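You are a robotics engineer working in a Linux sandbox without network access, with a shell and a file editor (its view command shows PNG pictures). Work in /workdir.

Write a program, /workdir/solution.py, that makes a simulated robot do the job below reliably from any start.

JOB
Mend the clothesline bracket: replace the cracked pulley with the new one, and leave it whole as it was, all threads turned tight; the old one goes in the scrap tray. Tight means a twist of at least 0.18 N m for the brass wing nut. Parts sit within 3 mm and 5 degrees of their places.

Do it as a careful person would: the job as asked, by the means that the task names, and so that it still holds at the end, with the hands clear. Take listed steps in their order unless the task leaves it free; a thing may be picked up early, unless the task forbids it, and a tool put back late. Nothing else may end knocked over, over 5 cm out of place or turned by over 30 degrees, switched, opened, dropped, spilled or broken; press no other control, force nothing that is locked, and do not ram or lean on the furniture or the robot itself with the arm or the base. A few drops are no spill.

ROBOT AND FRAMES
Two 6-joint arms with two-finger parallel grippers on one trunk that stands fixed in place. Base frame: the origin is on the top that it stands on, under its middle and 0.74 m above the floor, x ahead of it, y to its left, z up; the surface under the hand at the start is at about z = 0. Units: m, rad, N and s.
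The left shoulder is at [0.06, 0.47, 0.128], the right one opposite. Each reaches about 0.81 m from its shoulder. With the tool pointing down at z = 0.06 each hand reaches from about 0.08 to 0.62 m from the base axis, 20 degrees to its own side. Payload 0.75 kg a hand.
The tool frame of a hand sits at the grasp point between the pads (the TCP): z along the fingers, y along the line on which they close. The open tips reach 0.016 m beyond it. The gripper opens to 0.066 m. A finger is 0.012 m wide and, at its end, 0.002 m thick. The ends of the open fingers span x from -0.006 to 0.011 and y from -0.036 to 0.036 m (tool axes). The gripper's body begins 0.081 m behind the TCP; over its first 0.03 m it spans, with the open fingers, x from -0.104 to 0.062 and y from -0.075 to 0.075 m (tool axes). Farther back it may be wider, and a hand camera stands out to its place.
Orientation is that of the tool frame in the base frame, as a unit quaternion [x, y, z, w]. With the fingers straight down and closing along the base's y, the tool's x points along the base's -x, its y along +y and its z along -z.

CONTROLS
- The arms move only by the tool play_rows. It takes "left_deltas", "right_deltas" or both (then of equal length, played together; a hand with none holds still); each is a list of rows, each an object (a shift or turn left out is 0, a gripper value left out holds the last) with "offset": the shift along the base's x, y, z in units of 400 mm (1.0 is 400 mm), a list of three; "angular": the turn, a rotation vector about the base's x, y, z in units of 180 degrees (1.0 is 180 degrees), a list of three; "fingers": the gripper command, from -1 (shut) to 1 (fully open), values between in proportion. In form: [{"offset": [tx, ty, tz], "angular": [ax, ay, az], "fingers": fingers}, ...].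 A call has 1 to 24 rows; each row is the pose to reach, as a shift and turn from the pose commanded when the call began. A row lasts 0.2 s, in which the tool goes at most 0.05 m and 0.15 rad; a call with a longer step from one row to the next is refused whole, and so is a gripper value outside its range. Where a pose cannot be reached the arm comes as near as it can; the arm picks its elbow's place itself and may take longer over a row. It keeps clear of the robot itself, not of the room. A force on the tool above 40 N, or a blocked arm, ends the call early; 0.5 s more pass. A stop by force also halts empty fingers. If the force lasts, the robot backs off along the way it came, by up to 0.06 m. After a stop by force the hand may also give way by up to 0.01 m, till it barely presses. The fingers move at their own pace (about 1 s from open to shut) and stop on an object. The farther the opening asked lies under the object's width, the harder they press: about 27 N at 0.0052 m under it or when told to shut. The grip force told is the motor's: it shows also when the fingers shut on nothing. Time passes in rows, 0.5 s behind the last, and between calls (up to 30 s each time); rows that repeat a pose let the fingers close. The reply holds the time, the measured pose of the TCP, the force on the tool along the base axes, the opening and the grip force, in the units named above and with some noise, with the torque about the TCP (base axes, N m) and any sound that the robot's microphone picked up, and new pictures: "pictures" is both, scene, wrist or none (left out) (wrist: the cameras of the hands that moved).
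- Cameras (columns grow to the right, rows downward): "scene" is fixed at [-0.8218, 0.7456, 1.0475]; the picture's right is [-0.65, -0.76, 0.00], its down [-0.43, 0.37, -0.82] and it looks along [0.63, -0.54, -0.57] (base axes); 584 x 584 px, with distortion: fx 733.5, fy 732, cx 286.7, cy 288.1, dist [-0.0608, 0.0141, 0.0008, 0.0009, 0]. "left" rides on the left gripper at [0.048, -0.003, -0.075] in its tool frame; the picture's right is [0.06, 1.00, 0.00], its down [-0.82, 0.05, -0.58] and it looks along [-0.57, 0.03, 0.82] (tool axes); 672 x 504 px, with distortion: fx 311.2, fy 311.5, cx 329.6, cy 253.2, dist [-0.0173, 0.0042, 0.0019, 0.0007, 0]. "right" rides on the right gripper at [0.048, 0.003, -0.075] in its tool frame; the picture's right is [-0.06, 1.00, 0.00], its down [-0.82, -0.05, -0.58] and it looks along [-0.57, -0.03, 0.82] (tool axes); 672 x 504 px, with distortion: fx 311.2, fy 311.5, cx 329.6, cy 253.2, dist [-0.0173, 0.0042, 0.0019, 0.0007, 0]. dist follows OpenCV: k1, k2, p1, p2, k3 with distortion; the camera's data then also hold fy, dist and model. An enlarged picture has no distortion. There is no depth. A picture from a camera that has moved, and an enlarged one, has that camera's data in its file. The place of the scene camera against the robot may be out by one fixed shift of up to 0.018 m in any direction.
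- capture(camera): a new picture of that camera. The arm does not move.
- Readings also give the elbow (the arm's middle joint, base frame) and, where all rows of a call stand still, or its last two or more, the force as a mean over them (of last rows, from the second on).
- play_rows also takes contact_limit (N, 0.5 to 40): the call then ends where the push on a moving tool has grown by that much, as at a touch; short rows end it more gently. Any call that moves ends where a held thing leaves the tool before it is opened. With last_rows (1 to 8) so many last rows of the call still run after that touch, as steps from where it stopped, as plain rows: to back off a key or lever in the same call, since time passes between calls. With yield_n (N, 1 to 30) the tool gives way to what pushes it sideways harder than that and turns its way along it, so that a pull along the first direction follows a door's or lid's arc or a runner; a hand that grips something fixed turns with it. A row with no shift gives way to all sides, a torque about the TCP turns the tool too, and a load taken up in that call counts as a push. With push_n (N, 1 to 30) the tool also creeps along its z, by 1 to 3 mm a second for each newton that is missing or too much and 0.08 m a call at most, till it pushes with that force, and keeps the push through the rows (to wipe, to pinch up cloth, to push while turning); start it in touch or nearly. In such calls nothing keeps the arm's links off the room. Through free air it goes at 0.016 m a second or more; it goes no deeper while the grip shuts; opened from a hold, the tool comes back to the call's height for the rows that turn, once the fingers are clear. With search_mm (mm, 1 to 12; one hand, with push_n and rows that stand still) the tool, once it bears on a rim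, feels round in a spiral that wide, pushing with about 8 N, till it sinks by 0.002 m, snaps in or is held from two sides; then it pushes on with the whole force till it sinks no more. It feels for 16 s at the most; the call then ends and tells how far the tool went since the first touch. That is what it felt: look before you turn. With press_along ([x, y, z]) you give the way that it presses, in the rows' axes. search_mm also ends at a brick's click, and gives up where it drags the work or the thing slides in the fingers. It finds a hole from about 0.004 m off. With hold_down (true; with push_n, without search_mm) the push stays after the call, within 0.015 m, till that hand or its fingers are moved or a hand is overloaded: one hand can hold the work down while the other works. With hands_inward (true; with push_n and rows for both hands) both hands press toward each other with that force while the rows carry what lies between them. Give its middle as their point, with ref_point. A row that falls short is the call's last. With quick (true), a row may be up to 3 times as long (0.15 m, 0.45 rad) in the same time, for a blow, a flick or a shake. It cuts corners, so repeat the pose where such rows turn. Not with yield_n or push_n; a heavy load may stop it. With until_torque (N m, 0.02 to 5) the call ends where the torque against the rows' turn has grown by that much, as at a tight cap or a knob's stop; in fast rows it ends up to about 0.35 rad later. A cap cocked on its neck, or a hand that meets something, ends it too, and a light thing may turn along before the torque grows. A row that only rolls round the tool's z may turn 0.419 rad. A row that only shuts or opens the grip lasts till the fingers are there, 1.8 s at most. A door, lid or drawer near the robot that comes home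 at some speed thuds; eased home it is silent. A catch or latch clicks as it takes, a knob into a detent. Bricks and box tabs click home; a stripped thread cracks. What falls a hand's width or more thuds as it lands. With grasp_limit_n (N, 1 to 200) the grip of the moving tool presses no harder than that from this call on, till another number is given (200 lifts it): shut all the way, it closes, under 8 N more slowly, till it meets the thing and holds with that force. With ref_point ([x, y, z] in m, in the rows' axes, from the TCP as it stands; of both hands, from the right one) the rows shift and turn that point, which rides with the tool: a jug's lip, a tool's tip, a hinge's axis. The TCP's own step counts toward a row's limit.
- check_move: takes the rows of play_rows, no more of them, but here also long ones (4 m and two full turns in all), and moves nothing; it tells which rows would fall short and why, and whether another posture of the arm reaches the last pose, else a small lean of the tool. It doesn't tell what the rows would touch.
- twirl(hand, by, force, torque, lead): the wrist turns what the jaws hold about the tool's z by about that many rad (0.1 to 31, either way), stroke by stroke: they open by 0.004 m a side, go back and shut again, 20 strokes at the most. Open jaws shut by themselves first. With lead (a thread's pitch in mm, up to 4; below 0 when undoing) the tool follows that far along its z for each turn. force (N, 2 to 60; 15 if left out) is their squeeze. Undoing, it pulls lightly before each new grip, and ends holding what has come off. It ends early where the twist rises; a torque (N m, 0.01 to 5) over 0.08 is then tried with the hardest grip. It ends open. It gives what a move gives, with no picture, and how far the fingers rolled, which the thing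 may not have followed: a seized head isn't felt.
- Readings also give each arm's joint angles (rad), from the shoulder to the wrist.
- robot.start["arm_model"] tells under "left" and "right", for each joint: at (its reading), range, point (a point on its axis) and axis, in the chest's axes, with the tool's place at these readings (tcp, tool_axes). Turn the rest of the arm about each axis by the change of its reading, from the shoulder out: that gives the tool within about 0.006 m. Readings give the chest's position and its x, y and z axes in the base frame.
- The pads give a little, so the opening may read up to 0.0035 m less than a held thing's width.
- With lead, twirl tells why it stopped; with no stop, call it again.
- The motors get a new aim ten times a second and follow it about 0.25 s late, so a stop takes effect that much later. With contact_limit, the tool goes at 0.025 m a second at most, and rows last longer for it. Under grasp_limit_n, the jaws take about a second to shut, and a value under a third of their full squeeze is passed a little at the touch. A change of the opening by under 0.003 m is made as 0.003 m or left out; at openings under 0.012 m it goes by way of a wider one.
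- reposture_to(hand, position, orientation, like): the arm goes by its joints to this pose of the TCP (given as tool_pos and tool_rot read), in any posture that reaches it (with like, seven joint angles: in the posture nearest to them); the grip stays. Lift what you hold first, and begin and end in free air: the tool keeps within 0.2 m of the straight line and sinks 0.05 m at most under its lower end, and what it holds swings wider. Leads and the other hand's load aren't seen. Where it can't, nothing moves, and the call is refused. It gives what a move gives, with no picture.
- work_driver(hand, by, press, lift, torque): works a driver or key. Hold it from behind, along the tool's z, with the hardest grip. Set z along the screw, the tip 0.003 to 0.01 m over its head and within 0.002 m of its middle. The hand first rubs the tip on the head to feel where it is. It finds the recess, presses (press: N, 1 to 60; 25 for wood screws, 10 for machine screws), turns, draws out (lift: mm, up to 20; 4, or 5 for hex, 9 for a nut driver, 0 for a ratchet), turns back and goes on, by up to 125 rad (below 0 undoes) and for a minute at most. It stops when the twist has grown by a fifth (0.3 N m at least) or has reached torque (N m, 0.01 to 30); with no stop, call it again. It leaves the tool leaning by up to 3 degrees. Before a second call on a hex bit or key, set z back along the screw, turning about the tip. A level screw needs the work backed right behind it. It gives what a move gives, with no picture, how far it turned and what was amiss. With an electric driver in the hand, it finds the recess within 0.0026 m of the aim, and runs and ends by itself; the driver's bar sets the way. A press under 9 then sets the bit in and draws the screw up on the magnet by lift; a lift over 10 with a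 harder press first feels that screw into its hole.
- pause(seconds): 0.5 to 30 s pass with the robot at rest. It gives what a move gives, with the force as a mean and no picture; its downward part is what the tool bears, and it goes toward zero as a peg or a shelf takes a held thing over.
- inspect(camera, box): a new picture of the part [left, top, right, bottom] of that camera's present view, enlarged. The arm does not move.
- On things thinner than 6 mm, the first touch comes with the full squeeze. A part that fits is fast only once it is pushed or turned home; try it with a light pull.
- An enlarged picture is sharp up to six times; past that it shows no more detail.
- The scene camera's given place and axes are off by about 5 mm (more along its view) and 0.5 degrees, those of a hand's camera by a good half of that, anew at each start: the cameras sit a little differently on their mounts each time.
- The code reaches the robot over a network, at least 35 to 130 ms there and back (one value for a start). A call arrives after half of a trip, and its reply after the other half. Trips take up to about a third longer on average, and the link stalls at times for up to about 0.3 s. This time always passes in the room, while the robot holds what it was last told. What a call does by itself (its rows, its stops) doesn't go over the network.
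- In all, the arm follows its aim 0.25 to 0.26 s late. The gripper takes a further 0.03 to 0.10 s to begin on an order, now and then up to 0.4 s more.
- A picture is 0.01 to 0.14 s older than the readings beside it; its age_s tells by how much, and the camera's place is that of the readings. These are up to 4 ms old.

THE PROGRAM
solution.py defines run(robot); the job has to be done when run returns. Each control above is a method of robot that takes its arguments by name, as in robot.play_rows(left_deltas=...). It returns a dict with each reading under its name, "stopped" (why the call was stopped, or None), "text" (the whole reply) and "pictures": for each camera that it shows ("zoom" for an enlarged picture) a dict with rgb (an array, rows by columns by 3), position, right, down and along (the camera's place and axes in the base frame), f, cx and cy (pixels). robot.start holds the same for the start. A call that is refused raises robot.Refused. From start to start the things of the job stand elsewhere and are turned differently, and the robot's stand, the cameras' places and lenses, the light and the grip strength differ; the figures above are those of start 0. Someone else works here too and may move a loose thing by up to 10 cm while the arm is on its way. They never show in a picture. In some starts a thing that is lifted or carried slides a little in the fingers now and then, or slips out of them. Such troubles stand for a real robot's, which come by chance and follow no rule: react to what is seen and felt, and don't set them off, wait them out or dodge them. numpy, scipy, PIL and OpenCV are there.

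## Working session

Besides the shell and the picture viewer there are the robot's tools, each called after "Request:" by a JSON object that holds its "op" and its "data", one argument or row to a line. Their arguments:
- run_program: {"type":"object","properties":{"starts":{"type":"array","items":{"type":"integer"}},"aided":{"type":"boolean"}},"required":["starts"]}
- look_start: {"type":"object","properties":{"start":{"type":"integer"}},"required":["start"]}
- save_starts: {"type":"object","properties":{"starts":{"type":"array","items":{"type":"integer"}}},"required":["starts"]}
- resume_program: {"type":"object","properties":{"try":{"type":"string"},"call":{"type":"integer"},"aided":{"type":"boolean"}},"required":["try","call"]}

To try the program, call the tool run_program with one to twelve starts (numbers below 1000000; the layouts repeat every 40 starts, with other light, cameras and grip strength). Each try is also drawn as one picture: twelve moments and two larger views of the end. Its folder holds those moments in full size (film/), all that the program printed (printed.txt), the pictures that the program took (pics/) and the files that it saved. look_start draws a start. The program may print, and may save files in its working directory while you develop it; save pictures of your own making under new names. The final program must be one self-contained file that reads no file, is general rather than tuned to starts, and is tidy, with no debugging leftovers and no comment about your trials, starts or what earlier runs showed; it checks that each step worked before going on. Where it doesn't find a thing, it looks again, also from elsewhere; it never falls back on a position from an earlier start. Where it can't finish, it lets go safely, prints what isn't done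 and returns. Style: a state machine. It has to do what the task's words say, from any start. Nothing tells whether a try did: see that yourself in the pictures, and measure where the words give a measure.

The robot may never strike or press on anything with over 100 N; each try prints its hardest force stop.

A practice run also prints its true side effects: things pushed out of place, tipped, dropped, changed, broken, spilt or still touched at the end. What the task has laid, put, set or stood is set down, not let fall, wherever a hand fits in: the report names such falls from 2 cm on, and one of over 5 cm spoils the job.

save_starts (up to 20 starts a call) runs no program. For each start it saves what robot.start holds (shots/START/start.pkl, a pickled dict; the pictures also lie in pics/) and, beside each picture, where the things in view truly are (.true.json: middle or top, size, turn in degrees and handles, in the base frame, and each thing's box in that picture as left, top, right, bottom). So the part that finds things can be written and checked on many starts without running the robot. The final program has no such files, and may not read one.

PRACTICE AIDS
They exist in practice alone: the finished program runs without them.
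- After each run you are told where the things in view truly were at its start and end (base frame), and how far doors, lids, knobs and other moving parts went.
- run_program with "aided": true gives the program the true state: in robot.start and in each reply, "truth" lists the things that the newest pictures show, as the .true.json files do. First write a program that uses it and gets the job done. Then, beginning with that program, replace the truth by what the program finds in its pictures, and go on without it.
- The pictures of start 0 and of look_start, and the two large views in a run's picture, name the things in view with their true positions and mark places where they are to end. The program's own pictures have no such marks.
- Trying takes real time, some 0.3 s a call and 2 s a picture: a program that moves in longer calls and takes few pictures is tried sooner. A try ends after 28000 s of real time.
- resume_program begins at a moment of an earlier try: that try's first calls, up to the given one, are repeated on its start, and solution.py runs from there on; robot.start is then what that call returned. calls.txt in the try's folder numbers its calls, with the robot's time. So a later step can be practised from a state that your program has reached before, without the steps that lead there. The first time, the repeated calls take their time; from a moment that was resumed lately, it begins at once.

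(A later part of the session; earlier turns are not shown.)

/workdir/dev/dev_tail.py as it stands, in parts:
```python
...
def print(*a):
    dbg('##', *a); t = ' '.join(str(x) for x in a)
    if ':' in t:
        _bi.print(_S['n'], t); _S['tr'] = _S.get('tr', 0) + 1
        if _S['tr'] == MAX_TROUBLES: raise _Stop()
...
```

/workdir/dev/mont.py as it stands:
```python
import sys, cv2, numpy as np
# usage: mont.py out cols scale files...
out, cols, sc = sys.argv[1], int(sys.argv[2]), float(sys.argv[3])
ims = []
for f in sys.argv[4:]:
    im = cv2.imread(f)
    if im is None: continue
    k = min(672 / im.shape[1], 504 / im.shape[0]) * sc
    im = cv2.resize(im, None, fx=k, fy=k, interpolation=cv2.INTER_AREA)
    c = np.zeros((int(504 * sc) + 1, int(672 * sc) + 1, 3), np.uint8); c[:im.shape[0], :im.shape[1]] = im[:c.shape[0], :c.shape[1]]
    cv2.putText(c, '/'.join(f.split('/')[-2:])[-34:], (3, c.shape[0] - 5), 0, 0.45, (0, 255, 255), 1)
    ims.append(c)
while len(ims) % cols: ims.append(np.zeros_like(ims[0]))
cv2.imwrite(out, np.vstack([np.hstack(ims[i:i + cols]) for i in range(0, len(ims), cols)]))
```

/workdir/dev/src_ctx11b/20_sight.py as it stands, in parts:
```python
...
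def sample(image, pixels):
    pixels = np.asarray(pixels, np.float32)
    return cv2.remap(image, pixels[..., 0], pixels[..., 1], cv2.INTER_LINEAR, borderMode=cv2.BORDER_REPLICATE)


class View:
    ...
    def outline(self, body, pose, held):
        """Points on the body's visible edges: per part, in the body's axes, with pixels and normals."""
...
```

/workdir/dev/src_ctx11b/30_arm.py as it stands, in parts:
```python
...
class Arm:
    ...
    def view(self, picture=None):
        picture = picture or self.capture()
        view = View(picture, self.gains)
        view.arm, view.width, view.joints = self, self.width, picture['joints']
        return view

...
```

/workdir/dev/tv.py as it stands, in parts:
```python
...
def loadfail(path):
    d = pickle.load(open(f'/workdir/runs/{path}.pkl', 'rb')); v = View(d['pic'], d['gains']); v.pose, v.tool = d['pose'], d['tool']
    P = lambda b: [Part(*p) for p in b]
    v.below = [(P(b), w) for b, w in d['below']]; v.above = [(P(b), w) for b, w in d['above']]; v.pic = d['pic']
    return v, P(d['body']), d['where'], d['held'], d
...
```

```bash
cd /workdir/runs/050_start362; grep -n '##' dbg.txt | head -40; ls | grep FAIL; awk '$1>=372 && $1<=400' dbg.txt | cut -c1-200
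```

```text
19:  36   48.7 ## unscrew wing nut
115: 166  329.1 ## unscrew wing nut
210: 307  645.3 ## lay_aside keeper bar
236: 335  694.6 ## scrap cracked pulley
279: 384  759.2 ## scrap: the cracked pulley is not where it was
281: 386  763.5 ## find cracked pulley
400: 524  906.8 ## find: the cracked pulley is not in sight
401: 524  906.8 ## find cracked pulley
535: 684 1067.1 ## find: the cracked pulley is not in sight
536: 684 1067.1 ## mount new pulley
570: 720 1120.5 ## mount keeper bar
607: 753 1187.3 ## mount wing nut
658: 795 1242.9 ## mount wing nut
713: 844 1316.0 ## tighten wing nut
817: 967 1596.5 ## tighten wing nut
936:1115 1944.0 ## inspect 
954:1140 1969.8 ## Not done: the cracked pulley is not in the scrap tray
v0384_follow_FAIL.jpg
v0384_follow_FAIL.pkl
v0384_search_FAIL.jpg
v0384_search_FAIL.pkl
v0390_follow_FAIL.jpg
v0390_follow_FAIL.pkl
v0390_search_FAIL.jpg
v0390_search_FAIL.pkl
v0398_follow_FAIL.jpg
v0398_follow_FAIL.pkl
v0398_search_FAIL.jpg
v0398_search_FAIL.pkl
v0406_follow_FAIL.jpg
v0406_follow_FAIL.pkl
v0406_search_FAIL.jpg
v0406_search_FAIL.pkl
v0410_follow_FAIL.jpg
v0410_follow_FAIL.pkl
v0410_search_FAIL.jpg
v0410_search_FAIL.pkl
v0418_follow_FAIL.jpg
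v0418_follow_FAIL.pkl
v0418_search_FAIL.jpg
v0418_search_FAIL.pkl
v0422_follow_FAIL.jpg
v0422_follow_FAIL.pkl
v0422_search_FAIL.jpg
v0422_search_FAIL.pkl
v0426_follow_FAIL.jpg
v0426_follow_FAIL.pkl
v0426_search_FAIL.jpg
v0426_search_FAIL.pkl
v0430_follow_FAIL.jpg
v0430_follow_FAIL.pkl
v0430_search_FAIL.jpg
v0430_search_FAIL.pkl
v0434_follow_FAIL.jpg
v0434_follow_FAIL.pkl
v0434_search_FAIL.jpg
v0434_search_FAIL.pkl
v0438_follow_FAIL.jpg
v0438_follow_FAIL.pkl
v0438_search_FAIL.jpg
v0438_search_FAIL.pkl
v0442_follow_FAIL.jpg
v0442_follow_FAIL.pkl
v0442_search_FAIL.jpg
v0442_search_FAIL.pkl
v0446_follow_FAIL.jpg
v0446_follow_FAIL.pkl
v0446_search_FAIL.jpg
v0446_search_FAIL.pkl
v0452_follow_FAIL.jpg
v0452_follow_FAIL.pkl
v0452_search_FAIL.jpg
v0452_search_FAIL.pkl
v0458_search_FAIL.jpg
v0458_search_FAIL.pkl
v0462_follow_FAIL.jpg
v0462_follow_FAIL.pkl
v0462_search_FAIL.jpg
v0462_search_FAIL.pkl
v0466_follow_FAIL.jpg
v0466_follow_FAIL.pkl
v0466_search_FAIL.jpg
v0466_search_FAIL.pkl
v0470_follow_FAIL.jpg
v0470_follow_FAIL.pkl
v0470_search_FAIL.jpg
v0470_search_FAIL.pkl
v0476_follow_FAIL.jpg
v0476_follow_FAIL.pkl
v0476_search_FAIL.jpg
v0476_search_FAIL.pkl
v0480_follow_FAIL.jpg
v0480_follow_FAIL.pkl
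v0480_search_FAIL.jpg
v0480_search_FAIL.pkl
v0484_follow_FAIL.jpg
v0484_follow_FAIL.pkl
v0484_search_FAIL.jpg
v0484_search_FAIL.pkl
v0488_follow_FAIL.jpg
v0488_follow_FAIL.pkl
v0488_search_FAIL.jpg
v0488_search_FAIL.pkl
v0495_follow_FAIL.jpg
v0495_follow_FAIL.pkl
v0495_search_FAIL.jpg
v0495_search_FAIL.pkl
v0502_follow_FAIL.jpg
v0502_follow_FAIL.pkl
v0502_search_FAIL.jpg
v0502_search_FAIL.pkl
v0508_follow_FAIL.jpg
v0508_follow_FAIL.pkl
v0508_search_FAIL.jpg
v0508_search_FAIL.pkl
v0512_follow_FAIL.jpg
v0512_follow_FAIL.pkl
v0512_search_FAIL.jpg
v0512_search_FAIL.pkl
v0518_follow_FAIL.jpg
v0518_follow_FAIL.pkl
v0518_search_FAIL.jpg
v0518_search_FAIL.pkl
v0524_follow_FAIL.jpg
v0524_follow_FAIL.pkl
v0524_search_FAIL.jpg
v0524_search_FAIL.pkl
v0532_follow_FAIL.jpg
v0532_follow_FAIL.pkl
v0532_search_FAIL.jpg
v0532_search_FAIL.pkl
v0536_follow_FAIL.jpg
v0536_follow_FAIL.pkl
v0536_search_FAIL.jpg
v0536_search_FAIL.pkl
v0544_follow_FAIL.jpg
v0544_follow_FAIL.pkl
v0544_search_FAIL.jpg
v0544_search_FAIL.pkl
v0548_follow_FAIL.jpg
v0548_follow_FAIL.pkl
v0548_search_FAIL.jpg
v0548_search_FAIL.pkl
v0556_follow_FAIL.jpg
v0556_follow_FAIL.pkl
v0556_search_FAIL.jpg
v0556_search_FAIL.pkl
v0568_follow_FAIL.jpg
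v0568_follow_FAIL.pkl
v0568_search_FAIL.jpg
v0568_search_FAIL.pkl
v0576_follow_FAIL.jpg
v0576_follow_FAIL.pkl
v0576_search_FAIL.jpg
v0576_search_FAIL.pkl
v0580_search_FAIL.jpg
v0580_search_FAIL.pkl
v0584_follow_FAIL.jpg
v0584_follow_FAIL.pkl
v0584_search_FAIL.jpg
v0584_search_FAIL.pkl
v0588_follow_FAIL.jpg
v0588_follow_FAIL.pkl
v0588_search_FAIL.jpg
v0588_search_FAIL.pkl
v0592_follow_FAIL.jpg
v0592_follow_FAIL.pkl
v0592_search_FAIL.jpg
v0592_search_FAIL.pkl
v0596_follow_FAIL.jpg
v0596_follow_FAIL.pkl
v0596_search_FAIL.jpg
v0596_search_FAIL.pkl
v0600_follow_FAIL.jpg
v0600_follow_FAIL.pkl
v0600_search_FAIL.jpg
v0600_search_FAIL.pkl
v0604_follow_FAIL.jpg
v0604_follow_FAIL.pkl
v0604_search_FAIL.jpg
v0604_search_FAIL.pkl
v0614_follow_FAIL.jpg
v0614_follow_FAIL.pkl
v0614_search_FAIL.jpg
v0614_search_FAIL.pkl
v0618_follow_FAIL.jpg
v0618_follow_FAIL.pkl
v0618_search_FAIL.jpg
v0618_search_FAIL.pkl
v0626_follow_FAIL.jpg
v0626_follow_FAIL.pkl
v0626_search_FAIL.jpg
v0626_search_FAIL.pkl
v0632_follow_FAIL.jpg
v0632_follow_FAIL.pkl
v0632_search_FAIL.jpg
v0632_search_FAIL.pkl
v0636_follow_FAIL.jpg
v0636_follow_FAIL.pkl
v0636_search_FAIL.jpg
v0636_search_FAIL.pkl
v0640_follow_FAIL.jpg
v0640_follow_FAIL.pkl
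v0640_search_FAIL.jpg
v0640_search_FAIL.pkl
v0644_follow_FAIL.jpg
v0644_follow_FAIL.pkl
v0644_search_FAIL.jpg
v0644_search_FAIL.pkl
v0657_follow_FAIL.jpg
v0657_follow_FAIL.pkl
v0657_search_FAIL.jpg
v0657_search_FAIL.pkl
v0664_follow_FAIL.jpg
v0664_follow_FAIL.pkl
v0664_search_FAIL.jpg
v0664_search_FAIL.pkl
v0670_follow_FAIL.jpg
v0670_follow_FAIL.pkl
v0670_search_FAIL.jpg
v0670_search_FAIL.pkl
v0674_follow_FAIL.jpg
v0674_follow_FAIL.pkl
v0674_search_FAIL.jpg
v0674_search_FAIL.pkl
v0678_follow_FAIL.jpg
v0678_follow_FAIL.pkl
v0678_search_FAIL.jpg
v0678_search_FAIL.pkl
v0684_follow_FAIL.jpg
v0684_follow_FAIL.pkl
v0684_search_FAIL.jpg
v0684_search_FAIL.pkl
 372  740.1  plan put left 1.65 [237.1, 198.8, 23.8] y-177 t-16.8 [0. 0. 1.] 0.2s
 373  740.1   route left [[243, 199, 115], [237, 199, 119], [237, 199, 119]] 0.2s
 375  741.7    align left False ['0.00/0'] [0.0, 0.0, 0.0] [0.0, 0.0, 0.0]
 375  741.7   follow scrap tray True ['0.91/106', '0.91/106', '0.63/71'] [231.5, 198.4, 1.3] y93 t1.3 d [0.3, -0.1, -0.7] tool [-32.6, 0.4, 121.4] 
 376  741.7    align left False ['0.00/0'] [0.0, 0.0, 0.0] [0.0, 0.0, 0.0]
 376  741.7   hold cracked pulley True ['0.68/105'] [0.3, 0.0, 18.7] y180 t-16.8 w 0.0549 at [233.6, 197.1, 109.1] y3 t2.2 
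 378  750.1    settle 2 [236.9, 198.8, 57.9] y-177 t-16.8 [0.3, -0.5, 0.7] F [1.2, -0.1, -0.4]
 379  753.9    settle 1 [236.9, 198.8, 27.9] y-177 t-16.8 [-0.4, -0.1, 0.1] F [0.8, -2.0, -1.0]
 380  755.1    shift [-0.0, -0.0, -8.0] -> [1.7, -1.7, -1.9] F [0.6, 0.3, 2.1] w 0.0549 True
 381  756.4    play left 7 {'contact_limit': 1} [235.2, 203.6, 23.7] F [-2.5, 1.8, 0.2] Tz 0.01 w 0.0549 ['stopped in row 4 (left hand): the force on the tool changed by as much as was asked; the comm
 381  756.4    shift [-0.0, -0.0, -6.0] -> [-1.7, 1.3, -1.5] F [-2.5, 1.8, 0.2] w 0.0549 False
 383  759.2    rise in tool axes [15.6, 1.8, -46.1] F [0.8, -0.2, -3.5]
 384  759.2    align left False ['0.00/0'] [0.0, 0.0, 0.0] [0.0, 0.0, 0.0]
 384  759.2   follow cracked pulley False ['0.30/32', '0.34/39', '0.34/39'] [230.9, 197.9, 6.7] y3 t0.6 d [0.0, 0.0, 0.0] tool [-16.2, -2.7, 64.6] 
 384  759.2   search cracked pulley False table 0.23/18 [230.9, 197.9, 6.7] y3 t0.6 
 384  759.2 ## scrap: the cracked pulley is not where it was
 386  763.5    rise in tool axes [13.4, -1.8, -47.4] F [0.1, -1.4, -3.0]
 386  763.5 ## find cracked pulley
 388  763.5   route left [[236, 198, 130], [231, 198, 200], [231, 198, 200]] 0.2s
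 390  765.0    align left False ['1.00/17', '1.00/18'] [0.0, 0.0, 0.0] [0.0, 0.0, 0.0]
 390  765.0   search cracked pulley False None 0.28/26 [230.9, 197.9, 6.7] y3 t0.6 
 390  765.0   follow cracked pulley False ['0.15/15', '0.37/29', '0.37/29'] [230.9, 197.9, 6.7] y3 t0.6 d [0.0, 0.0, 0.0] tool [-1.4, -1.0, 186.5] 
 392  765.0   route left [[231, 198, 200], [180, 180, 200], [180, 180, 200]] 0.2s
 394  768.1    align left True ['1.00/60'] [4.6, -0.7, 6.5] [-0.9, 0.6, -0.1]
 394  768.1   search cracked pulley True tray 0.60/44 [239.5, 206.3, 7.5] y92 t15.5 
 396  768.1   route left [[181, 185, 206], [240, 206, 107], [240, 206, 107]] 0.2s
 398  771.2    align left False ['0.00/0', '0.00/0'] [0.0, 0.0, 0.0] [0.0, 0.0, 0.0]
 398  771.2   search cracked pulley False tray 0.34/26 [239.5, 206.3, 7.5] y92 t15.5 
 398  771.2   follow cracked pulley False ['0.32/39', '0.38/41', '0.38/41'] [239.5, 206.3, 7.5] y92 t15.5 d [0.0, 0.0, 0.0] tool [0.3, 2.3, 104.4] 
 400  771.2   route left [[240, 206, 107], [290, 180, 200], [290, 180, 200]] 0.2s
```

```bash
cd /workdir/runs/050_start368; ls | grep -v '^v0' ; ls film; tail -5 printed.txt; cd /workdir/dev; python3 mont.py /tmp/m362.jpg 2 1.0 ../runs/050_start362/v0384_follow_FAIL.jpg ../runs/050_start362/v0398_follow_FAIL.jpg ../runs/050_start362/v0390_follow_FAIL.jpg ../runs/050_start362/v0394_search.jpg
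```

```text
calls.txt
dbg.txt
film
film.png
pics
printed.txt
solution.py
00_0s.png
01_63s.png
02_122s.png
03_172s.png
04_272s.png
05_420s.png
06_647s.png
07_840s.png
08_1041s.png
09_1216s.png
10_1499s.png
11_1829s.png
453 mount: the keeper bar slipped in the fingers
480 mount: the keeper bar slipped in the fingers
935 Done: the bracket is mended.
calls 935 time 1828.8
```

View /tmp/m362.jpg

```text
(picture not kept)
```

```bash
cd /workdir/dev; cat src/20_sight.py src/40_room.py
```

```text
# ---------------------------------------------------------------- sight

WOOD = np.array([180.0, 135.0, 78.0])
# The mix of red, green and blue that falls off across the edge of each colour.  For cream, any change counts.
MIXES = {'green': (-1, 1, 0), 'red': (1, -1.4, 0), 'brass': (0, 0.7, -1), 'grey': (0, -0.7, 1), 'hole': (0, 0.7, -1),
         'dark': (-1, -1, -1)}
Stroke = namedtuple('Stroke', 'part own corners')
Fit = namedtuple('Fit', 'values spread support edges')


def white_balance(pictures):
    """Channel gains that bring the table top to its standard colour."""
    pixels = np.vstack([cv2.blur(picture['rgb'], (5, 5))[:250:4, ::4].reshape(-1, 3) for picture in pictures]) + 1.0
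    red, green, blue = pixels.T
    wood = (red > 50) & (blue < 0.65 * red) & (green > 0.5 * red) & (green < red)
    return WOOD / np.median(pixels[wood], axis=0) if wood.sum() > 100 else np.ones(3)


def camera_pose(picture):
    axes = np.array([picture['right'], picture['down'], picture['along']], float).T
    return frame(Rotation.from_matrix(axes).as_matrix(), picture['position'])


def sample(image, pixels):
    pixels = np.asarray(pixels, np.float32)
    return cv2.remap(image, pixels[..., 0], pixels[..., 1], cv2.INTER_LINEAR, borderMode=cv2.BORDER_REPLICATE)


class View:
    """One picture, with the camera's pose in the room and the bodies known to be in it."""

    def __init__(self, picture, gains):
        self.focus = np.array([picture['f'], picture.get('fy', picture['f'])])
        self.centre = np.array([picture['cx'], picture['cy']])
        matrix = np.eye(3)
        matrix[:2, :2], matrix[:2, 2] = np.diag(self.focus), self.centre
        rgb = cv2.undistort(np.ascontiguousarray(picture['rgb']), matrix, np.array(picture.get('dist', [0] * 5), float))
        self.size = np.array(rgb.shape[1::-1])
        self.rgb = cv2.GaussianBlur(rgb * gains.astype(np.float32), (0, 0), 0.8)
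        r, g, b = cv2.split(self.rgb)
        pale = b - 0.7 * g + 17
        grey = (b > 0.8 * g) & (g > 55) & (r < 1.3 * g) & (r > 0.8 * g)
        # Brass mirrors what is near it, so on steel or under the hand it is only yellower than its surroundings.
        blueness = (b + 4) / (g + 1)
        light, dim = (cv2.morphologyEx(image, cv2.MORPH_BLACKHAT, np.ones((51, 51))) for image in (pale, blueness))
        self.shows = {
            'green': g - r > 0.08 * (g + r) + 3,
            'red': r > 1.9 * g + 10,
            'brass': ((pale < -14) | (pale < 15) & (light > 32) | (blueness < 0.3) & (dim > 0.18)) & (r > 1.1 * g),
            'grey': grey,
            'cream': (g > 0.83 * r) & (g < r) & (b * r < g * (1.85 * g - 0.8 * r)) & (b < 0.88 * g) & (b > 0.5 * g) & (g > 45),
            'hole': ~grey,
            'dark': np.maximum(r, b) < 75,
            'wood': (abs(r - 1.22 * g - 15) < 12 + np.maximum(pale, 0)) & (pale > -15) & (b < 0.87 * g) & (r > 1.15 * g) & (g > 45)}
        self.pose = np.eye(4)
        self.below = []     # (body, pose) of the things in the room
        self.above = []     # (body, pose) of the fingers and of what they hold

    def pixels(self, points):
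        """Where points given in the camera's axes show."""
        return points[..., :2] / np.maximum(points[..., 2:], 1e-4) * self.focus + self.centre

    def inside(self, pixels, margin=3):
        return ((pixels > margin) & (pixels < self.size - 1 - margin)).all(axis=-1)

    def ground(self, pixel, height):
        """The point at that height which shows at the pixel, or None above the horizon."""
        ray = self.pose[:3, :3] @ np.r_[(pixel - self.centre) / self.focus, 1]
        return self.pose[:3, 3] + ray * (height - self.pose[2, 3]) / ray[2] if ray[2] < -0.2 else None

    def corners(self, part, pose):
        """The corners of a part's outline, in the camera's axes."""
        points = apply(inverse(self.pose) @ pose, part.points)
        behind = points[:, 2] < 0.01
        if behind.all():
            return None
        if behind.any():
            a, b = points[behind][:, None], points[~behind][None]
            cuts = a + (b - a) * (0.01 - a[..., 2:]) / (b[..., 2:] - a[..., 2:])
            points = np.vstack([points[~behind], cuts.reshape(-1, 3)])
        return points[cv2.convexHull(self.pixels(points).astype(np.float32), returnPoints=False)[:, 0]]

    def paint(self, body=(), pose=None, held=False):
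        """Draw all parts from the bottom up.  Gives them and, per pixel, the number of the top one."""
        def parts(bodies, own=False):
            return [(part, where, own) for parts, where in bodies for part in parts]

        def height(layer):
            """Things lie in the tray and wing nuts on the bar, even where their heights are guessed too low."""
            colour, heights = layer[0].colour, apply(layer[1], layer[0].points)[:, 2]
            raised = 0.02 * (colour == 'brass' and heights.min() > 0.07)
            return -1 if colour == 'red' else min(heights.mean(), heights.min() + 0.006) + raised
        own = parts([(body, pose)], True)
        layers = sorted(parts(self.below) + own * (not held), key=height) + parts(self.above) + own * held
        strokes, numbers = [], np.full(self.size[::-1], -1, np.int16)
        for part, where, is_own in layers:
            corners = self.corners(part, where)
            if corners is None:
                continue
            outline = np.round(self.pixels(corners) * 8).astype(np.int32)
            cv2.fillConvexPoly(numbers, outline, len(strokes), shift=3)
            if not is_own and part.colour in (None, 'dark', 'brass'):
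                cv2.polylines(numbers, [outline], True, len(strokes), 4, shift=3)
            strokes.append(Stroke(part, is_own, corners))
        return strokes, numbers

    def outline(self, body, pose, held):
        """Points on the body's visible edges: per part, in the body's axes, with pixels and normals."""
        strokes, numbers = self.paint(body, pose, held)
        colours = np.array([stroke.part.colour for stroke in strokes] + [None])
        for number, (part, own, corners) in enumerate(strokes):
            if not (own and part.colour and part.weight):
                continue
            ends = np.vstack([corners, corners[:1]])
            path = self.pixels(ends)
            sides = np.diff(path, axis=0)
            length = np.r_[0, np.cumsum(np.hypot(*sides.T) + 1e-9)]
            spots = np.arange(1, length[-1], 4.0 if length[-1] > 200 else 2.5)
            pixels = np.c_[np.interp(spots, length, path[:, 0]), np.interp(spots, length, path[:, 1])]
            depths = 1 / np.interp(spots, length, 1 / ends[:, 2])
            normals = (sides[:, ::-1] * [1, -1] / np.diff(length)[:, None])[np.searchsorted(length, spots) - 1]
            keep = self.inside(pixels, 5)
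            pixels, depths, normals = pixels[keep], depths[keep], normals[keep]
            inner, outer = (numbers[tuple(np.round(pixels + step * normals).astype(int).T[::-1])] for step in (-1.5, 2.5))
            keep = (colours[inner] == part.colour) & (outer < number) & (colours[outer] != part.colour)
            if keep.any():
                points = np.c_[(pixels - self.centre) / self.focus, np.ones(len(pixels))] * depths[:, None]
                yield part, apply(inverse(pose) @ self.pose, points[keep]), pixels[keep], normals[keep]

    def edges(self, colour, pixels, normals, reach):
        """For each point, how far along its normal the colour ends, or NaN if it does not."""
        steps = np.arange(-reach - 2, reach + 2.1, 0.5)
        lines = pixels[:, None] + normals[:, None] * steps[:, None]
        rgb, shows = sample(self.rgb, lines), sample(self.shows[colour].view(np.uint8), lines) > 0
        change = rgb[:, 3:-5] - rgb[:, 5:-3]
        fall = change @ MIXES[colour] if colour in MIXES else np.linalg.norm(change, axis=2)
        # Shadows on the table may pass for brass, so there a steep fall is enough.
        ends = ~shows[:, 8:] | (colour == 'brass') & (fall > 3)
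        proper = (shows[:, :-8] | shows[:, 2:-6]) & ends & self.inside(lines[:, 4:-4])
        worth = fall * proper / (1 + (steps[4:-4] / reach) ** 2)
        rows, best = np.arange(len(pixels)), np.clip(worth.argmax(axis=1), 1, fall.shape[1] - 2)
        a, b, c = (fall[rows, best + k] for k in (-1, 0, 1))
        offsets = steps[4:-4][best] + 0.5 * np.clip((a - c) / np.minimum(2 * (a - 2 * b + c), -1e-6), -1, 1)
        return np.where(proper[rows, best] & (b > 2), offsets, np.nan)

    def match(self, body, pose, reach, held=False):
        """Slide the body's picture by up to reach pixels.  Gives the best agreement (up to 1) and its pose."""
        strokes, numbers = self.paint(body, pose, held)
        own = [number for number, stroke in enumerate(strokes) if stroke.own]
        if not own:
            return 0.0, pose
        numbers = numbers[::2, ::2]
        covered = np.array([not stroke.own and number > own[0] for number, stroke in enumerate(strokes)] + [False])[numbers]
        alone = np.full(np.add(numbers.shape, 2 * reach), -1, np.int16)
        for number in own:
            outline = np.round((self.pixels(strokes[number].corners) / 2 + reach) * 8).astype(np.int32)
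            cv2.fillConvexPoly(alone, outline, number, shift=3)
        left, top, wide, high = cv2.boundingRect(cv2.dilate((alone >= 0).view(np.uint8), np.ones((9, 9))))
        half, total, most = reach // 2, 0.0, 0.0
        for colour in {part.colour for part in body} - {None, 'hole'}:
            is_colour = np.array([stroke.part.colour == colour for stroke in strokes] + [False])
            area = is_colour[alone[top:top + high, left:left + wide]].astype(np.float32)
            if area.sum() < 4:
                continue
            rim = cv2.dilate(area, np.ones((7, 7))) - area
            template = area / area.sum() - rim / max(rim.sum(), 1)
            foreign = is_colour[numbers] & ~np.isin(numbers, own)
            seen = np.pad(np.where(covered | foreign, 0, self.shows[colour][::2, ::2] - 0.5).astype(np.float32), reach + half)
            total = total + cv2.matchTemplate(seen[top:top + high + 2 * half, left:left + wide + 2 * half], template, cv2.TM_CCORR)
            most += 1
        if not most:
            return 0.0, pose
        _, best, _, spot = cv2.minMaxLoc(total)
        middle = apply(pose, np.vstack([part.points for part in body if part.colour]).mean(axis=0))
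        there = self.ground(self.pixels(apply(inverse(self.pose), middle)) + 2 * (np.array(spot) - half), middle[2])
        return (0.0, pose) if there is None else (best / most, shifted(pose, there - middle))

    def fit(self, body, place, spread, start=None, held=False, reaches=(10, 6, 3, 2)):
        """Fit the body's outline to the picture.

        place(values) gives the body's pose; the values are expected round zero, with the
        covariance spread @ spread.T.  The first edges are sought from the pose start.
        """
        x, camera = np.zeros(spread.shape[1]), inverse(self.pose)
        for reach in reaches:
            traces = list(self.outline(body, place(spread @ x) if start is None else start, held))
            if not traces:
                return Fit(spread @ x, spread, 0.0, 0)
            offsets = np.concatenate([self.edges(part.colour, pixels, normals, reach) for part, _, pixels, normals in traces])
            found = np.isfinite(offsets)
            points, pixels, normals = (np.vstack([trace[k] for trace in traces])[found] for k in (1, 2, 3))
            targets = (pixels * normals).sum(axis=1) + offsets[found]

            def misses(x):
                return (self.pixels(apply(camera @ place(spread @ x), points)) * normals).sum(axis=1) - targets
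            for scale in (100 if start is not None else reach, reach / 2, reach / 4):
                miss = misses(x)
                slopes = np.array([misses(x + step) - miss for step in np.eye(len(x)) * 1e-3]).T * 1e3
                weighted = slopes.T / (1 + (miss / scale) ** 2)
                normal = weighted @ slopes + np.eye(len(x))
                x = x - np.linalg.solve(normal, weighted @ miss + x)
            start = None
        good = abs(misses(x)) < 1.2
        weights = np.concatenate([[part.weight] * len(points) for part, points, _, _ in traces])
        support = weights[found][good].sum() / weights.sum()
        return Fit(spread @ x, spread @ np.linalg.inv(np.linalg.cholesky(normal)).T, support, good.sum())

    def along_bar(self, pose):
        """How far the bar lies lengthwise from that pose: its edges and holes fit at many places, its grey strip at one."""
        xs = np.arange(-240, 241, 2)
        points = apply(inverse(self.pose) @ pose, box(xs, (-7, 7, -18, 18), (10,))).reshape(-1, 4, 3)
        pixels = np.clip(self.pixels(points), 0, 2000)
        seen = (sample((self.paint()[1] < 0).view(np.uint8), pixels) > 0) & self.inside(pixels) & (points[..., 2] > 0)
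        greyness = sample(self.rgb, pixels) @ MIXES['grey']
        signs = (np.sign(greyness[:, :2] - greyness[:, 2:] - 12) * seen[:, :2] * seen[:, 2:]).sum(axis=1)
        return xs[(np.convolve(signs, np.ones(113), 'same') - 0.02 * abs(xs)).argmax()] / 1000

    def blobs(self, colour, height):
        """The places at that height of the patches of a colour that no known body explains."""
        strokes, numbers = self.paint()
        explained = np.array([stroke.part.colour in (colour, 'dark') for stroke in strokes] + [False])[numbers]
        unexplained = self.shows[colour] & ~explained
        _, _, stats, middles = cv2.connectedComponentsWithStats(cv2.dilate(unexplained.view(np.uint8), np.ones((3, 3))))
        for area, middle in zip(stats[1:, cv2.CC_STAT_AREA], middles[1:]):
            point = self.ground(middle, height)
            if point is not None and area > 40:
                distance = np.linalg.norm(point - self.pose[:3, 3])
                depth = (point - self.pose[:3, 3]) @ self.pose[:3, 2]
                yield point, area * depth ** 3 / distance / self.focus.prod()


# ---------------------------------------------------------------- the room

class Thing:
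    """A loose thing.  Its place is 'seat', 'table', 'tray', 'hand', 'astray' (tipped or on the bracket) or None (unknown)."""

    def __init__(self, name, kind, seat=None, place=None):
        self.name, self.kind, self.seat, self.place = name, kind, seat, place
        self.pose = None        # in the room, as last seen
        self.in_hand = None     # in the tool's axes, while it is held
        self.tight = place == 'seat'

    @property
    def slant(self):
        """How far the fingers that hold it lean against its own upright."""
        return np.pi - tilt_of(self.in_hand)

    def seen_at(self, pose):
        """All things look alike after half a turn, so take the way round that is nearer to the last one."""
        flipped = self.pose is not None and abs(yaw_from(self.pose, pose)) > np.pi / 2
        self.pose = pose @ at(yaw=np.pi * flipped)


class Room:
    """What is known about the table and the things on it."""
< truncated lines 256-285 >
...     if np.hypot(*offset[:2]) < 0.008 and -0.008 < offset[2] < (0.012 if thing.kind is NUT else 0.006):
            thing.place = 'seat'
        elif thing is self.old and (abs(apply(inverse(self.tray.pose), thing.pose[:3, 3])) < [0.032, 0.028, 0.012]).all():
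            thing.place = 'tray'

    def lying(self, without=()):
        return [thing for thing in self.things
                if thing.place not in (None, 'hand') and thing.pose is not None and thing not in without]

    def furnish(self, view, without=(), bracket=True):
        """Tell the view where its camera is and what else is in sight."""
        arm = view.arm
        view.tool = arm.where(view.joints)
        view.pose = view.tool @ arm.mount
        view.below = [(thing.kind.body, thing.pose) for thing in self.lying(without)]
        if bracket and self.bracket is not None:
            view.below.append((BRACKET.body, self.bracket))
        view.above = [(fingers_body(view.width), view.tool)]
        if arm.load and arm.load not in without:
            view.above.append((arm.load.kind.body, view.tool @ arm.load.in_hand))

    def assembly(self):
        """The bracket with the pulley and bar that sit on it, as one body."""
        seated = [thing for thing in (self.old, self.new, self.bar) if thing.place == 'seat']
        parts = [part._replace(points=apply(thing.seat, part.points), weight=part.weight * (part.colour != 'cream'))
                 for thing in seated for part in thing.kind.body]
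        return BRACKET.body + parts, seated

    def put_bracket(self, pose):
        for thing in self.things:
            if thing.place == 'seat':
                thing.pose = pose @ (thing.seat if self.bracket is None else inverse(self.bracket) @ thing.pose)
        self.bracket = pose

    def find_bracket(self, views):
        """Look for two green pulleys with the bar between them, and take the clearest sighting."""
        body, sightings = self.assembly()[0], []
        for view in views:
            self.furnish(view)
            spots = [point for point, area in view.blobs('green', 0.07) if 2e-4 < area < 5e-3 and np.hypot(*point[:2]) < 0.6]
            guesses = [at(*(a + b)[:2] / 2, 0, np.arctan2(*(a - b)[1::-1]) + error) for a, b in itertools.combinations(spots, 2)
                       if 0.14 < np.linalg.norm(a - b) < 0.24 for error in (-0.2, -0.1, 0, 0.1, 0.2)]
            sightings.append(self.sight(view, body, guesses, 30, (0.02, 0.02, 0.02, 0.04, 0.04, 0.1)))
        quality, pose = max(sightings, key=lambda sighting: sighting[0])
        if quality < 80 or abs(pose[2, 3]) > 0.04:
            return False
        self.put_bracket(at(*apply(pose, 0.08 * UP)[:2], 0, yaw_of(pose)))
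        aligned = [view for view in views if self.align(view)]
        # The steel arm is longer at the end that bears the wall plate.
        votes = 0
        for view, end in itertools.product(aligned, (-1, 1)):
            self.furnish(view)
            pixels = view.pixels(apply(inverse(view.pose) @ self.bracket, box(np.arange(170, 181, 2) * end, (-5, 0, 5), (56,))))
            votes += end * (view.inside(pixels) & (sample(view.shows['grey'].view(np.uint8), pixels[None])[0] > 0)).sum()
        if votes < 0:
            self.put_bracket(self.bracket @ at(yaw=np.pi))
        return True

    def align(self, view):
        """Update the arms' slack and the bracket's pose from what the view shows of the bracket."""
        arm, (body, seated) = view.arm, self.assembly()
        self.furnish(view, seated, bracket=False)
        first = 3 + 9 * self.arms.index(arm)
        drift = np.zeros(len(self.doubt))
        drift[first:first + 6] = 0.003 + 0.015 * min(np.linalg.norm((view.joints - arm.aligned_at) * [1, 1, 1, 1, 1, 0.2]), 1)
        spread = np.linalg.cholesky(self.doubt + np.diag(drift ** 2))

        def bracket(x):
            return moved(self.bracket, np.r_[x[:2], 0, 0, 0, x[2]])

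        def seen(x):
            return view.tool @ inverse(arm.where(view.joints, x[first:first + 9])) @ bracket(x)
        score, match = view.match(body, self.bracket, 50)
        for start in [match] * int(score > 0.15) + [None]:
            fit = view.fit(body, seen, spread, start)
            if fit.support > 0.65 and fit.edges > 40 and np.linalg.norm(np.linalg.solve(spread, fit.values)) < 6:
                self.put_bracket(bracket(fit.values))
                self.doubt, arm.aligned_at = fit.spread @ fit.spread.T, view.joints
                for each, change in zip(self.arms, fit.values[3:].reshape(2, 9)):
                    each.slack = each.slack + change
                return True
        return False

    @staticmethod
    def trace(view, body, pose, spread):
        """Fit the body's outline from that pose.  Gives the fit's quality (0 if it fails) and pose."""
        fit = view.fit(body, lambda x: moved(pose, x), np.diag(spread))
        if body is BAR.body and pose[2, 3] < 0.03 and abs(slide := view.along_bar(moved(pose, fit.values))) > 0.004:
            pose = level(moved(pose, fit.values)) @ at(slide)
            fit = view.fit(body, lambda x: moved(pose, x), np.diag(spread))
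        return fit.edges * fit.support ** 3 * (fit.support > 0.65 and fit.edges > 15), moved(pose, fit.values)

    def sight(self, view, body, guesses, reach, spread):
        """Slide the guesses to where they match, and trace the body from the most promising ones."""
        matches = sorted((view.match(body, guess, reach) for guess in guesses), key=lambda match: -match[0])
        if body is BAR.body and matches:
            # Only its ends tell where the bar lies lengthwise, and they may be far from the guess.
            matches = sorted((view.match(body, matches[0][1] @ at(x), reach) for x in np.arange(-0.12, 0.13, 0.02)),
                             key=lambda match: -match[0])
        least = 0.1 if body is TRAY.body else 0.2       # a held pulley hides most of the tray
        traces = [self.trace(view, body, pose, spread) for score, pose in matches[:4] if score > max(least, 0.6 * matches[0][0])]
        return max(traces, key=lambda trace: trace[0], default=(0, None))

    def follow(self, view, thing):
        """Look for a thing where it was last seen, and close by."""
        self.furnish(view, [thing])
        body, last, is_round = thing.kind.body, level(thing.pose), len(thing.kind.yaws) == 1
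        spread, stages = (0.01, 0.01, 0.004, 0.02, 0.02, 0.001 if is_round else 0.3), [([0], 40), (thing.kind.yaws, 80)]
        if thing is self.tray:
            # From close by, too little of it shows to tell its height.
            last[2, 3], spread, stages[0] = 0, (0.01, 0.01, 0.002, 0.02, 0.02, 0.3), (angles(2, np.pi), 40)
        elif thing is self.bar and thing.place == 'seat':
            last, spread, stages = frame(last[:3, :3], self.seat_of(thing)[:3, 3]), self.ON_STUDS, []
        elif thing.place == 'astray':
            last, spread, stages = thing.pose, (0.01, 0.01, 0.006, 0.12, 0.12, 0.3), stages[:1]
        quality, pose = self.trace(view, body, last, spread)
        for yaws, reach in stages:
            other = self.sight(view, body, [last @ at(yaw=yaw) for yaw in yaws], reach, spread)
            if other[0] > 1.25 * quality:
                quality, pose = other
            if quality:
                break
        if quality and thing.place == 'astray' and last[2, 3] < 0.03:
            # On the table it keeps its tilt; a change comes from the slack of a leaning hand.
            old, new = (apply(each, thing.kind.points).mean(axis=0) for each in (last, pose))
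            pose = shifted(spun(last, old, yaw_from(last, pose)), new - old)
        if quality:
            thing.seen_at(pose)
        return quality > 0

    def search(self, views, thing, fallen=False):
        """Look for a thing anywhere on the table, and take its clearest sighting.

        A thing that has fallen may also lie tipped over, or on the bracket.
        """
        kind, best, found = thing.kind, 0, None
        colour = next(part.colour for part in kind.body if part.colour)
        size, tilts = np.prod(np.ptp(kind.points, axis=0)[:2]), (0, *kind.tilts * fallen)
        radius = max(0.62, 0 if thing.pose is None else apart(thing.pose, at()) + 0.15)
        if fallen and thing is self.bar:
            self.furnish(views[0], [thing])
            quality, found = self.trace(views[0], kind.body, self.seat_of(thing), self.ON_STUDS)
            best = 2 * quality
        for view, height in itertools.product(views, (0, 0.06, 0.088) if fallen else (0,)):
            self.furnish(view, [thing])
            spots = sorted(((abs(np.log(area / size)), point) for point, area in view.blobs(colour, height + kind.height / 2)
                            if 0.12 * size < area < 2.5 * size and np.hypot(*point[:2]) < radius), key=lambda spot: spot[0])
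            points = ([thing.pose[:3, 3]] if fallen else []) + [point for _, point in spots]
            for point, tilt in itertools.product([point for point in points if self.bears(point, height)][:8], tilts):
                guesses = [resting(kind, at(*point[:2], height, yaw), tilt) for yaw in (angles(18) if tilt else kind.yaws)]
                sway = 0.15 if tilt or height else 0.03
                quality, pose = self.sight(view, kind.body, guesses, 60, (0.02, 0.02, 0.008, sway, sway, 0.3))
                is_level = quality and tilt_of(pose) < 0.15
                worth = quality * (1.35 if is_level else 1) * (height == 0 or quality > 22)     # the bracket's screws are brass too
                if worth > best and self.may_lie(thing, pose) and self.on_wood(view, thing, pose):
                    best, found = worth, level(pose) if is_level else pose
        if best:
            lowest = apply(found, kind.points)[:, 2].min()
            thing.seen_at(shifted(found, -UP * lowest * (lowest < 0.03)))
            self.classify(thing)
        return best > 0

    def bears(self, point, height):
        """Whether there is something to lie on at that height there: the table or the bracket."""
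        along, across, _ = abs(apply(inverse(self.bracket), point))
        return abs(height) < 0.03 or 0.03 < height < 0.115 and along < 0.2 and across < 0.04

    def may_lie(self, thing, pose):
        """Whether the thing could be at rest at that pose, and not inside another one."""
        points = apply(pose, thing.kind.points)
        solid_enough = thing is self.tray or self.distances(points[None], [thing], False)[0, 1:].min() > -0.007
        twin = any(other.kind is thing.kind and apart(other.pose, pose) < 0.012 for other in self.lying([thing]))
        impaled = thing.kind is NUT and pose[2, 3] > 0.07 and apart(pose, self.seat_of(thing)) < 0.006 and tilt_of(pose) > 1
        return solid_enough and not twin and not impaled and self.bears(points.mean(axis=0), points[:, 2].min())

    @staticmethod
    def on_wood(view, thing, pose):
        """Whether the table or known things show round the thing, as they do not round a printed one."""
        strokes, numbers = view.paint(thing.kind.body, pose)
        own = np.array([stroke.own for stroke in strokes] + [False])[numbers]
        ring = (cv2.dilate(own.view(np.uint8), np.ones((21, 21))) > 0) & ~own
        return ring.any() and (view.shows['wood'] | (numbers >= 0))[ring].mean() > 0.5

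    def measure_hold(self, view, thing):
        """Find how the thing sits in the fingers.  It may have swung round between their pads."""
        self.furnish(view, [thing])
        spread = np.diag([0.004, 0.0007, 0.004, 0.02, 0.15, 0.3 if thing.kind is NUT else 0.03])
        pad, best, found = at(z=0.012), 0.55, None
        for tilt in (0, -0.35, 0.35, -0.7, 0.7):
            guess = pad @ turned(y=tilt) @ inverse(pad) @ thing.in_hand
            start = view.match(thing.kind.body, view.tool @ guess, 30, True)[1] if thing.kind is not BAR else None
            fit = view.fit(thing.kind.body, lambda x: view.tool @ moved(guess, x), spread, start, True, (14, 8, 5, 3, 2))
            if fit.support > best and fit.edges > 25:
                best, found = fit.support, moved(guess, fit.values)
            if best > 0.65:
                break
        if found is not None:
            thing.in_hand = found
        return found is not None

    def cells(self):
        return np.dstack([np.moveaxis(np.indices(self.CELLS), 0, -1) * self.CELL + self.CORNER, np.zeros(self.CELLS)])

    def map_table(self, views):
        """Mark where bare table was seen.  Anything else that is not a known thing is an obstacle."""
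        cells = self.cells()
        for view in views:
            self.furnish(view)
            points = apply(inverse(view.pose), cells)
            pixels, wood = view.pixels(points), view.shows['wood'] & (view.paint()[1] < 0)
            seen = (points[..., 2] > 0) & view.inside(pixels) & (sample(wood.view(np.uint8), np.clip(pixels, 0, 2000)) > 0)
            self.free |= ndimage.binary_opening(seen, iterations=2)
        known = self.distances(cells.reshape(-1, 1, 3) + 0.02 * UP, unknown=False).min(axis=1).reshape(self.CELLS) < 0.035
        if self.tray.pose is not None:
            known |= np.linalg.norm(cells - self.tray.pose[:3, 3], axis=2) < 0.05
        patches = ndimage.label(ndimage.binary_closing(self.free | known, iterations=2))[0]
        low = patches == np.bincount(patches[patches > 0]).argmax()
        self.margin = (ndimage.distance_transform_edt(low) - ndimage.distance_transform_edt(~low)) * self.CELL

    def lookup(self, grid, points):
        index = np.clip(np.round((points[..., :2] - self.CORNER) / self.CELL).astype(int), 0, np.subtract(self.CELLS, 1))
        return grid[index[..., 0], index[..., 1]]

    def distances(self, points, without=(), unknown=True):
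        """For each cloud of points, how near it comes to each obstacle."""
        if points.size > 60000 and len(points) > 1:
            return np.vstack([self.distances(half, without, unknown) for half in np.array_split(points, 2)])
        obstacles = [(POLE, np.eye(4))] + [(thing.kind.solids, thing.pose) for thing in self.lying(without)]
        if self.bracket is not None:
            obstacles.append((BRACKET.solids, self.bracket))
        columns = []
        for solids, pose in obstacles:
            local = apply(inverse(pose), points.reshape(-1, 3)).astype(np.float32).T
            gaps = [(faces[:, :3].astype(np.float32) @ local + faces[:, 3:].astype(np.float32)).max(axis=0) for faces in solids]
            columns.append(np.min(gaps, axis=0).reshape(len(points), -1).min(axis=1))
        if unknown:
            # What was not seen as table may rise as high as a standing leaflet: surely if steeply, perhaps sheer.
            z, margin = points[..., 2], self.lookup(self.margin, points)
            sheer, steep = (np.maximum(margin + slope * z, z - 0.27).min(axis=1) for slope in (0, 0.32))
            columns.append(np.clip(0.008, sheer, steep))
        return np.array(columns).T
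```

```bash
cd /workdir/dev; cat tv.py | head -50; sed -n 1,200p dev_tail.py | grep -n -i 'pickle\|pkl' 
```

```text
# offline test helpers
import pickle, glob, time, sys, json
for f in ('00_head', '10_shapes', '20_sight', '30_arm', '40_room'): exec(open(f'/workdir/dev/src/{f}.py').read())
np.set_printoptions(precision=4, suppress=True, linewidth=200)
def loadpic(path):
    d = pickle.load(open(f'/workdir/runs/{path}.pkl', 'rb')); d['pic']['rgb'] = cv2.imread(f'/workdir/runs/{path}.png')[..., ::-1].copy(); return d
def toolpose(l, h): return frame(Rotation.from_quat(l[h + '_tool_rot']).as_matrix(), l[h + '_tool_pos'])
def draw(v, pic, items, held=False):
    K = np.eye(3); K[:2, :2] = np.diag(v.focus); K[:2, 2] = v.centre
    im = cv2.undistort(pic['rgb'], K, np.array(pic.get('dist', [0] * 5), float))[..., ::-1].copy()
    for body, pose in items:
        for c, P, p, n in v.outline(body, pose, held):
            o = v.edges(c.colour, p, n, 2)
            for a, b in zip(p, o): im[int(round(a[1])), int(round(a[0]))] = (255, 255, 0) if abs(b) < 1.2 else (255, 0, 255)
    return im
def loadfail(path):
    d = pickle.load(open(f'/workdir/runs/{path}.pkl', 'rb')); v = View(d['pic'], d['gains']); v.pose, v.tool = d['pose'], d['tool']
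    P = lambda b: [Part(*p) for p in b]
    v.below = [(P(b), w) for b, w in d['below']]; v.above = [(P(b), w) for b, w in d['above']]; v.pic = d['pic']
    return v, P(d['body']), d['where'], d['held'], d
def undist(v, pic, gains=np.ones(3)):
    K = np.eye(3); K[:2, :2] = np.diag(v.focus); K[:2, 2] = v.centre
    return np.clip(cv2.undistort(np.ascontiguousarray(pic['rgb']), K, np.array(pic.get('dist', [0] * 5), float)) * gains, 0, 255).astype(np.uint8)
def crop(im, c, r=60, k=4):
    p = np.pad(im, [(r, r), (r, r)] + [(0, 0)] * (im.ndim - 2)); x, y = np.clip(np.round(c).astype(int), 0, [im.shape[1], im.shape[0]])
    return cv2.resize(p[y:y + 2 * r, x:x + 2 * r], None, fx=k, fy=k, interpolation=cv2.INTER_NEAREST)
4:import pickle as _pk, time as _time, builtins as _bi, os as _os
50:    _pk.dump(dict(pic=pic if not ok else None, gains=view.arm.gains, pose=view.pose, tool=view.tool, below=[([tuple(p) for p in b], w) for b, w in view.below], above=[([tuple(p) for p in b], w) for b, w in view.above], body=[tuple(p) for p in body], where=pose, held=held), open(name + '.pkl', 'wb'))
```

```bash
cd /workdir/dev; cat > t30.py <<'E'
from tv import *
for n in ('0384', '0398', '0390'):
    v, body, where, held, d = loadfail(f'050_start362/v{n}_follow_FAIL')
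    print('gains', d['gains'])
    for part, P, p, nn in v.outline(body, where, held):
        q = p - 5 * nn
        rgb = sample(v.rgb, q[None])[0]
        r, g, b = np.median(rgb, 0)
        print(n, part.colour, len(p), (r, g, b), 'g/r', g / r, 'b/g', b / g, 'limit b/g', 1.85 * g / r - 0.8, sample(v.shows['cream'].view(np.uint8), q[None]).mean())
    print('table', np.median(v.rgb[20:200, 520:650].reshape(-1, 3), 0), np.median(v.rgb[380:480, 280:400].reshape(-1, 3), 0))
E
python3 t30.py; grep -n "cream" src/*.py
```

```text
gains [1.3043 1.3235 1.625 ]
0384 cream 9 (np.float32(196.92389), np.float32(181.56442), np.float32(160.55878)) g/r 0.92200303 b/g 0.8843075 limit b/g 0.90570563 0.2222222222222222
0384 cream 102 (np.float32(195.12766), np.float32(177.91032), np.float32(158.3653)) g/r 0.9117638 b/g 0.8901411 limit b/g 0.8867629 0.13725490196078433
table [203.0877 153.6987  92.8979] [144.0436 104.5675  50.9071]
gains [1.3043 1.3235 1.625 ]
0398 cream 41 (np.float32(116.58685), np.float32(102.55306), np.float32(71.140884)) g/r 0.879628 b/g 0.6936983 limit b/g 0.82731193 0.6829268292682927
0398 cream 51 (np.float32(91.444145), np.float32(53.070415), np.float32(36.812866)) g/r 0.5803588 b/g 0.6936608 limit b/g 0.27366382 0.17647058823529413
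table [196.9293 149.2507  91.1933] [154.553  113.9385  61.4743]
gains [1.3043 1.3235 1.625 ]
0390 cream 31 (np.float32(162.6493), np.float32(147.72644), np.float32(124.81051)) g/r 0.9082513 b/g 0.8448759 limit b/g 0.8802648 0.41935483870967744
0390 cream 63 (np.float32(156.48186), np.float32(142.18552), np.float32(119.839806)) g/r 0.908639 b/g 0.84284115 limit b/g 0.8809822 0.3968253968253968
table [200.997  152.148   92.0263] [150.4098 112.3911  64.1294]
src/20_sight.py:4:# The mix of red, green and blue that falls off across the edge of each colour.  For cream, any change counts.
src/20_sight.py:51:            'cream': (g > 0.83 * r) & (g < r) & (b * r < g * (1.85 * g - 0.8 * r)) & (b < 0.88 * g) & (b > 0.5 * g) & (g > 45),
src/40_room.py:35:        self.old = Thing('cracked pulley', pulley_kind('cream'), at(z=0.059), 'seat')
src/40_room.py:78:        parts = [part._replace(points=apply(thing.seat, part.points), weight=part.weight * (part.colour != 'cream'))
```

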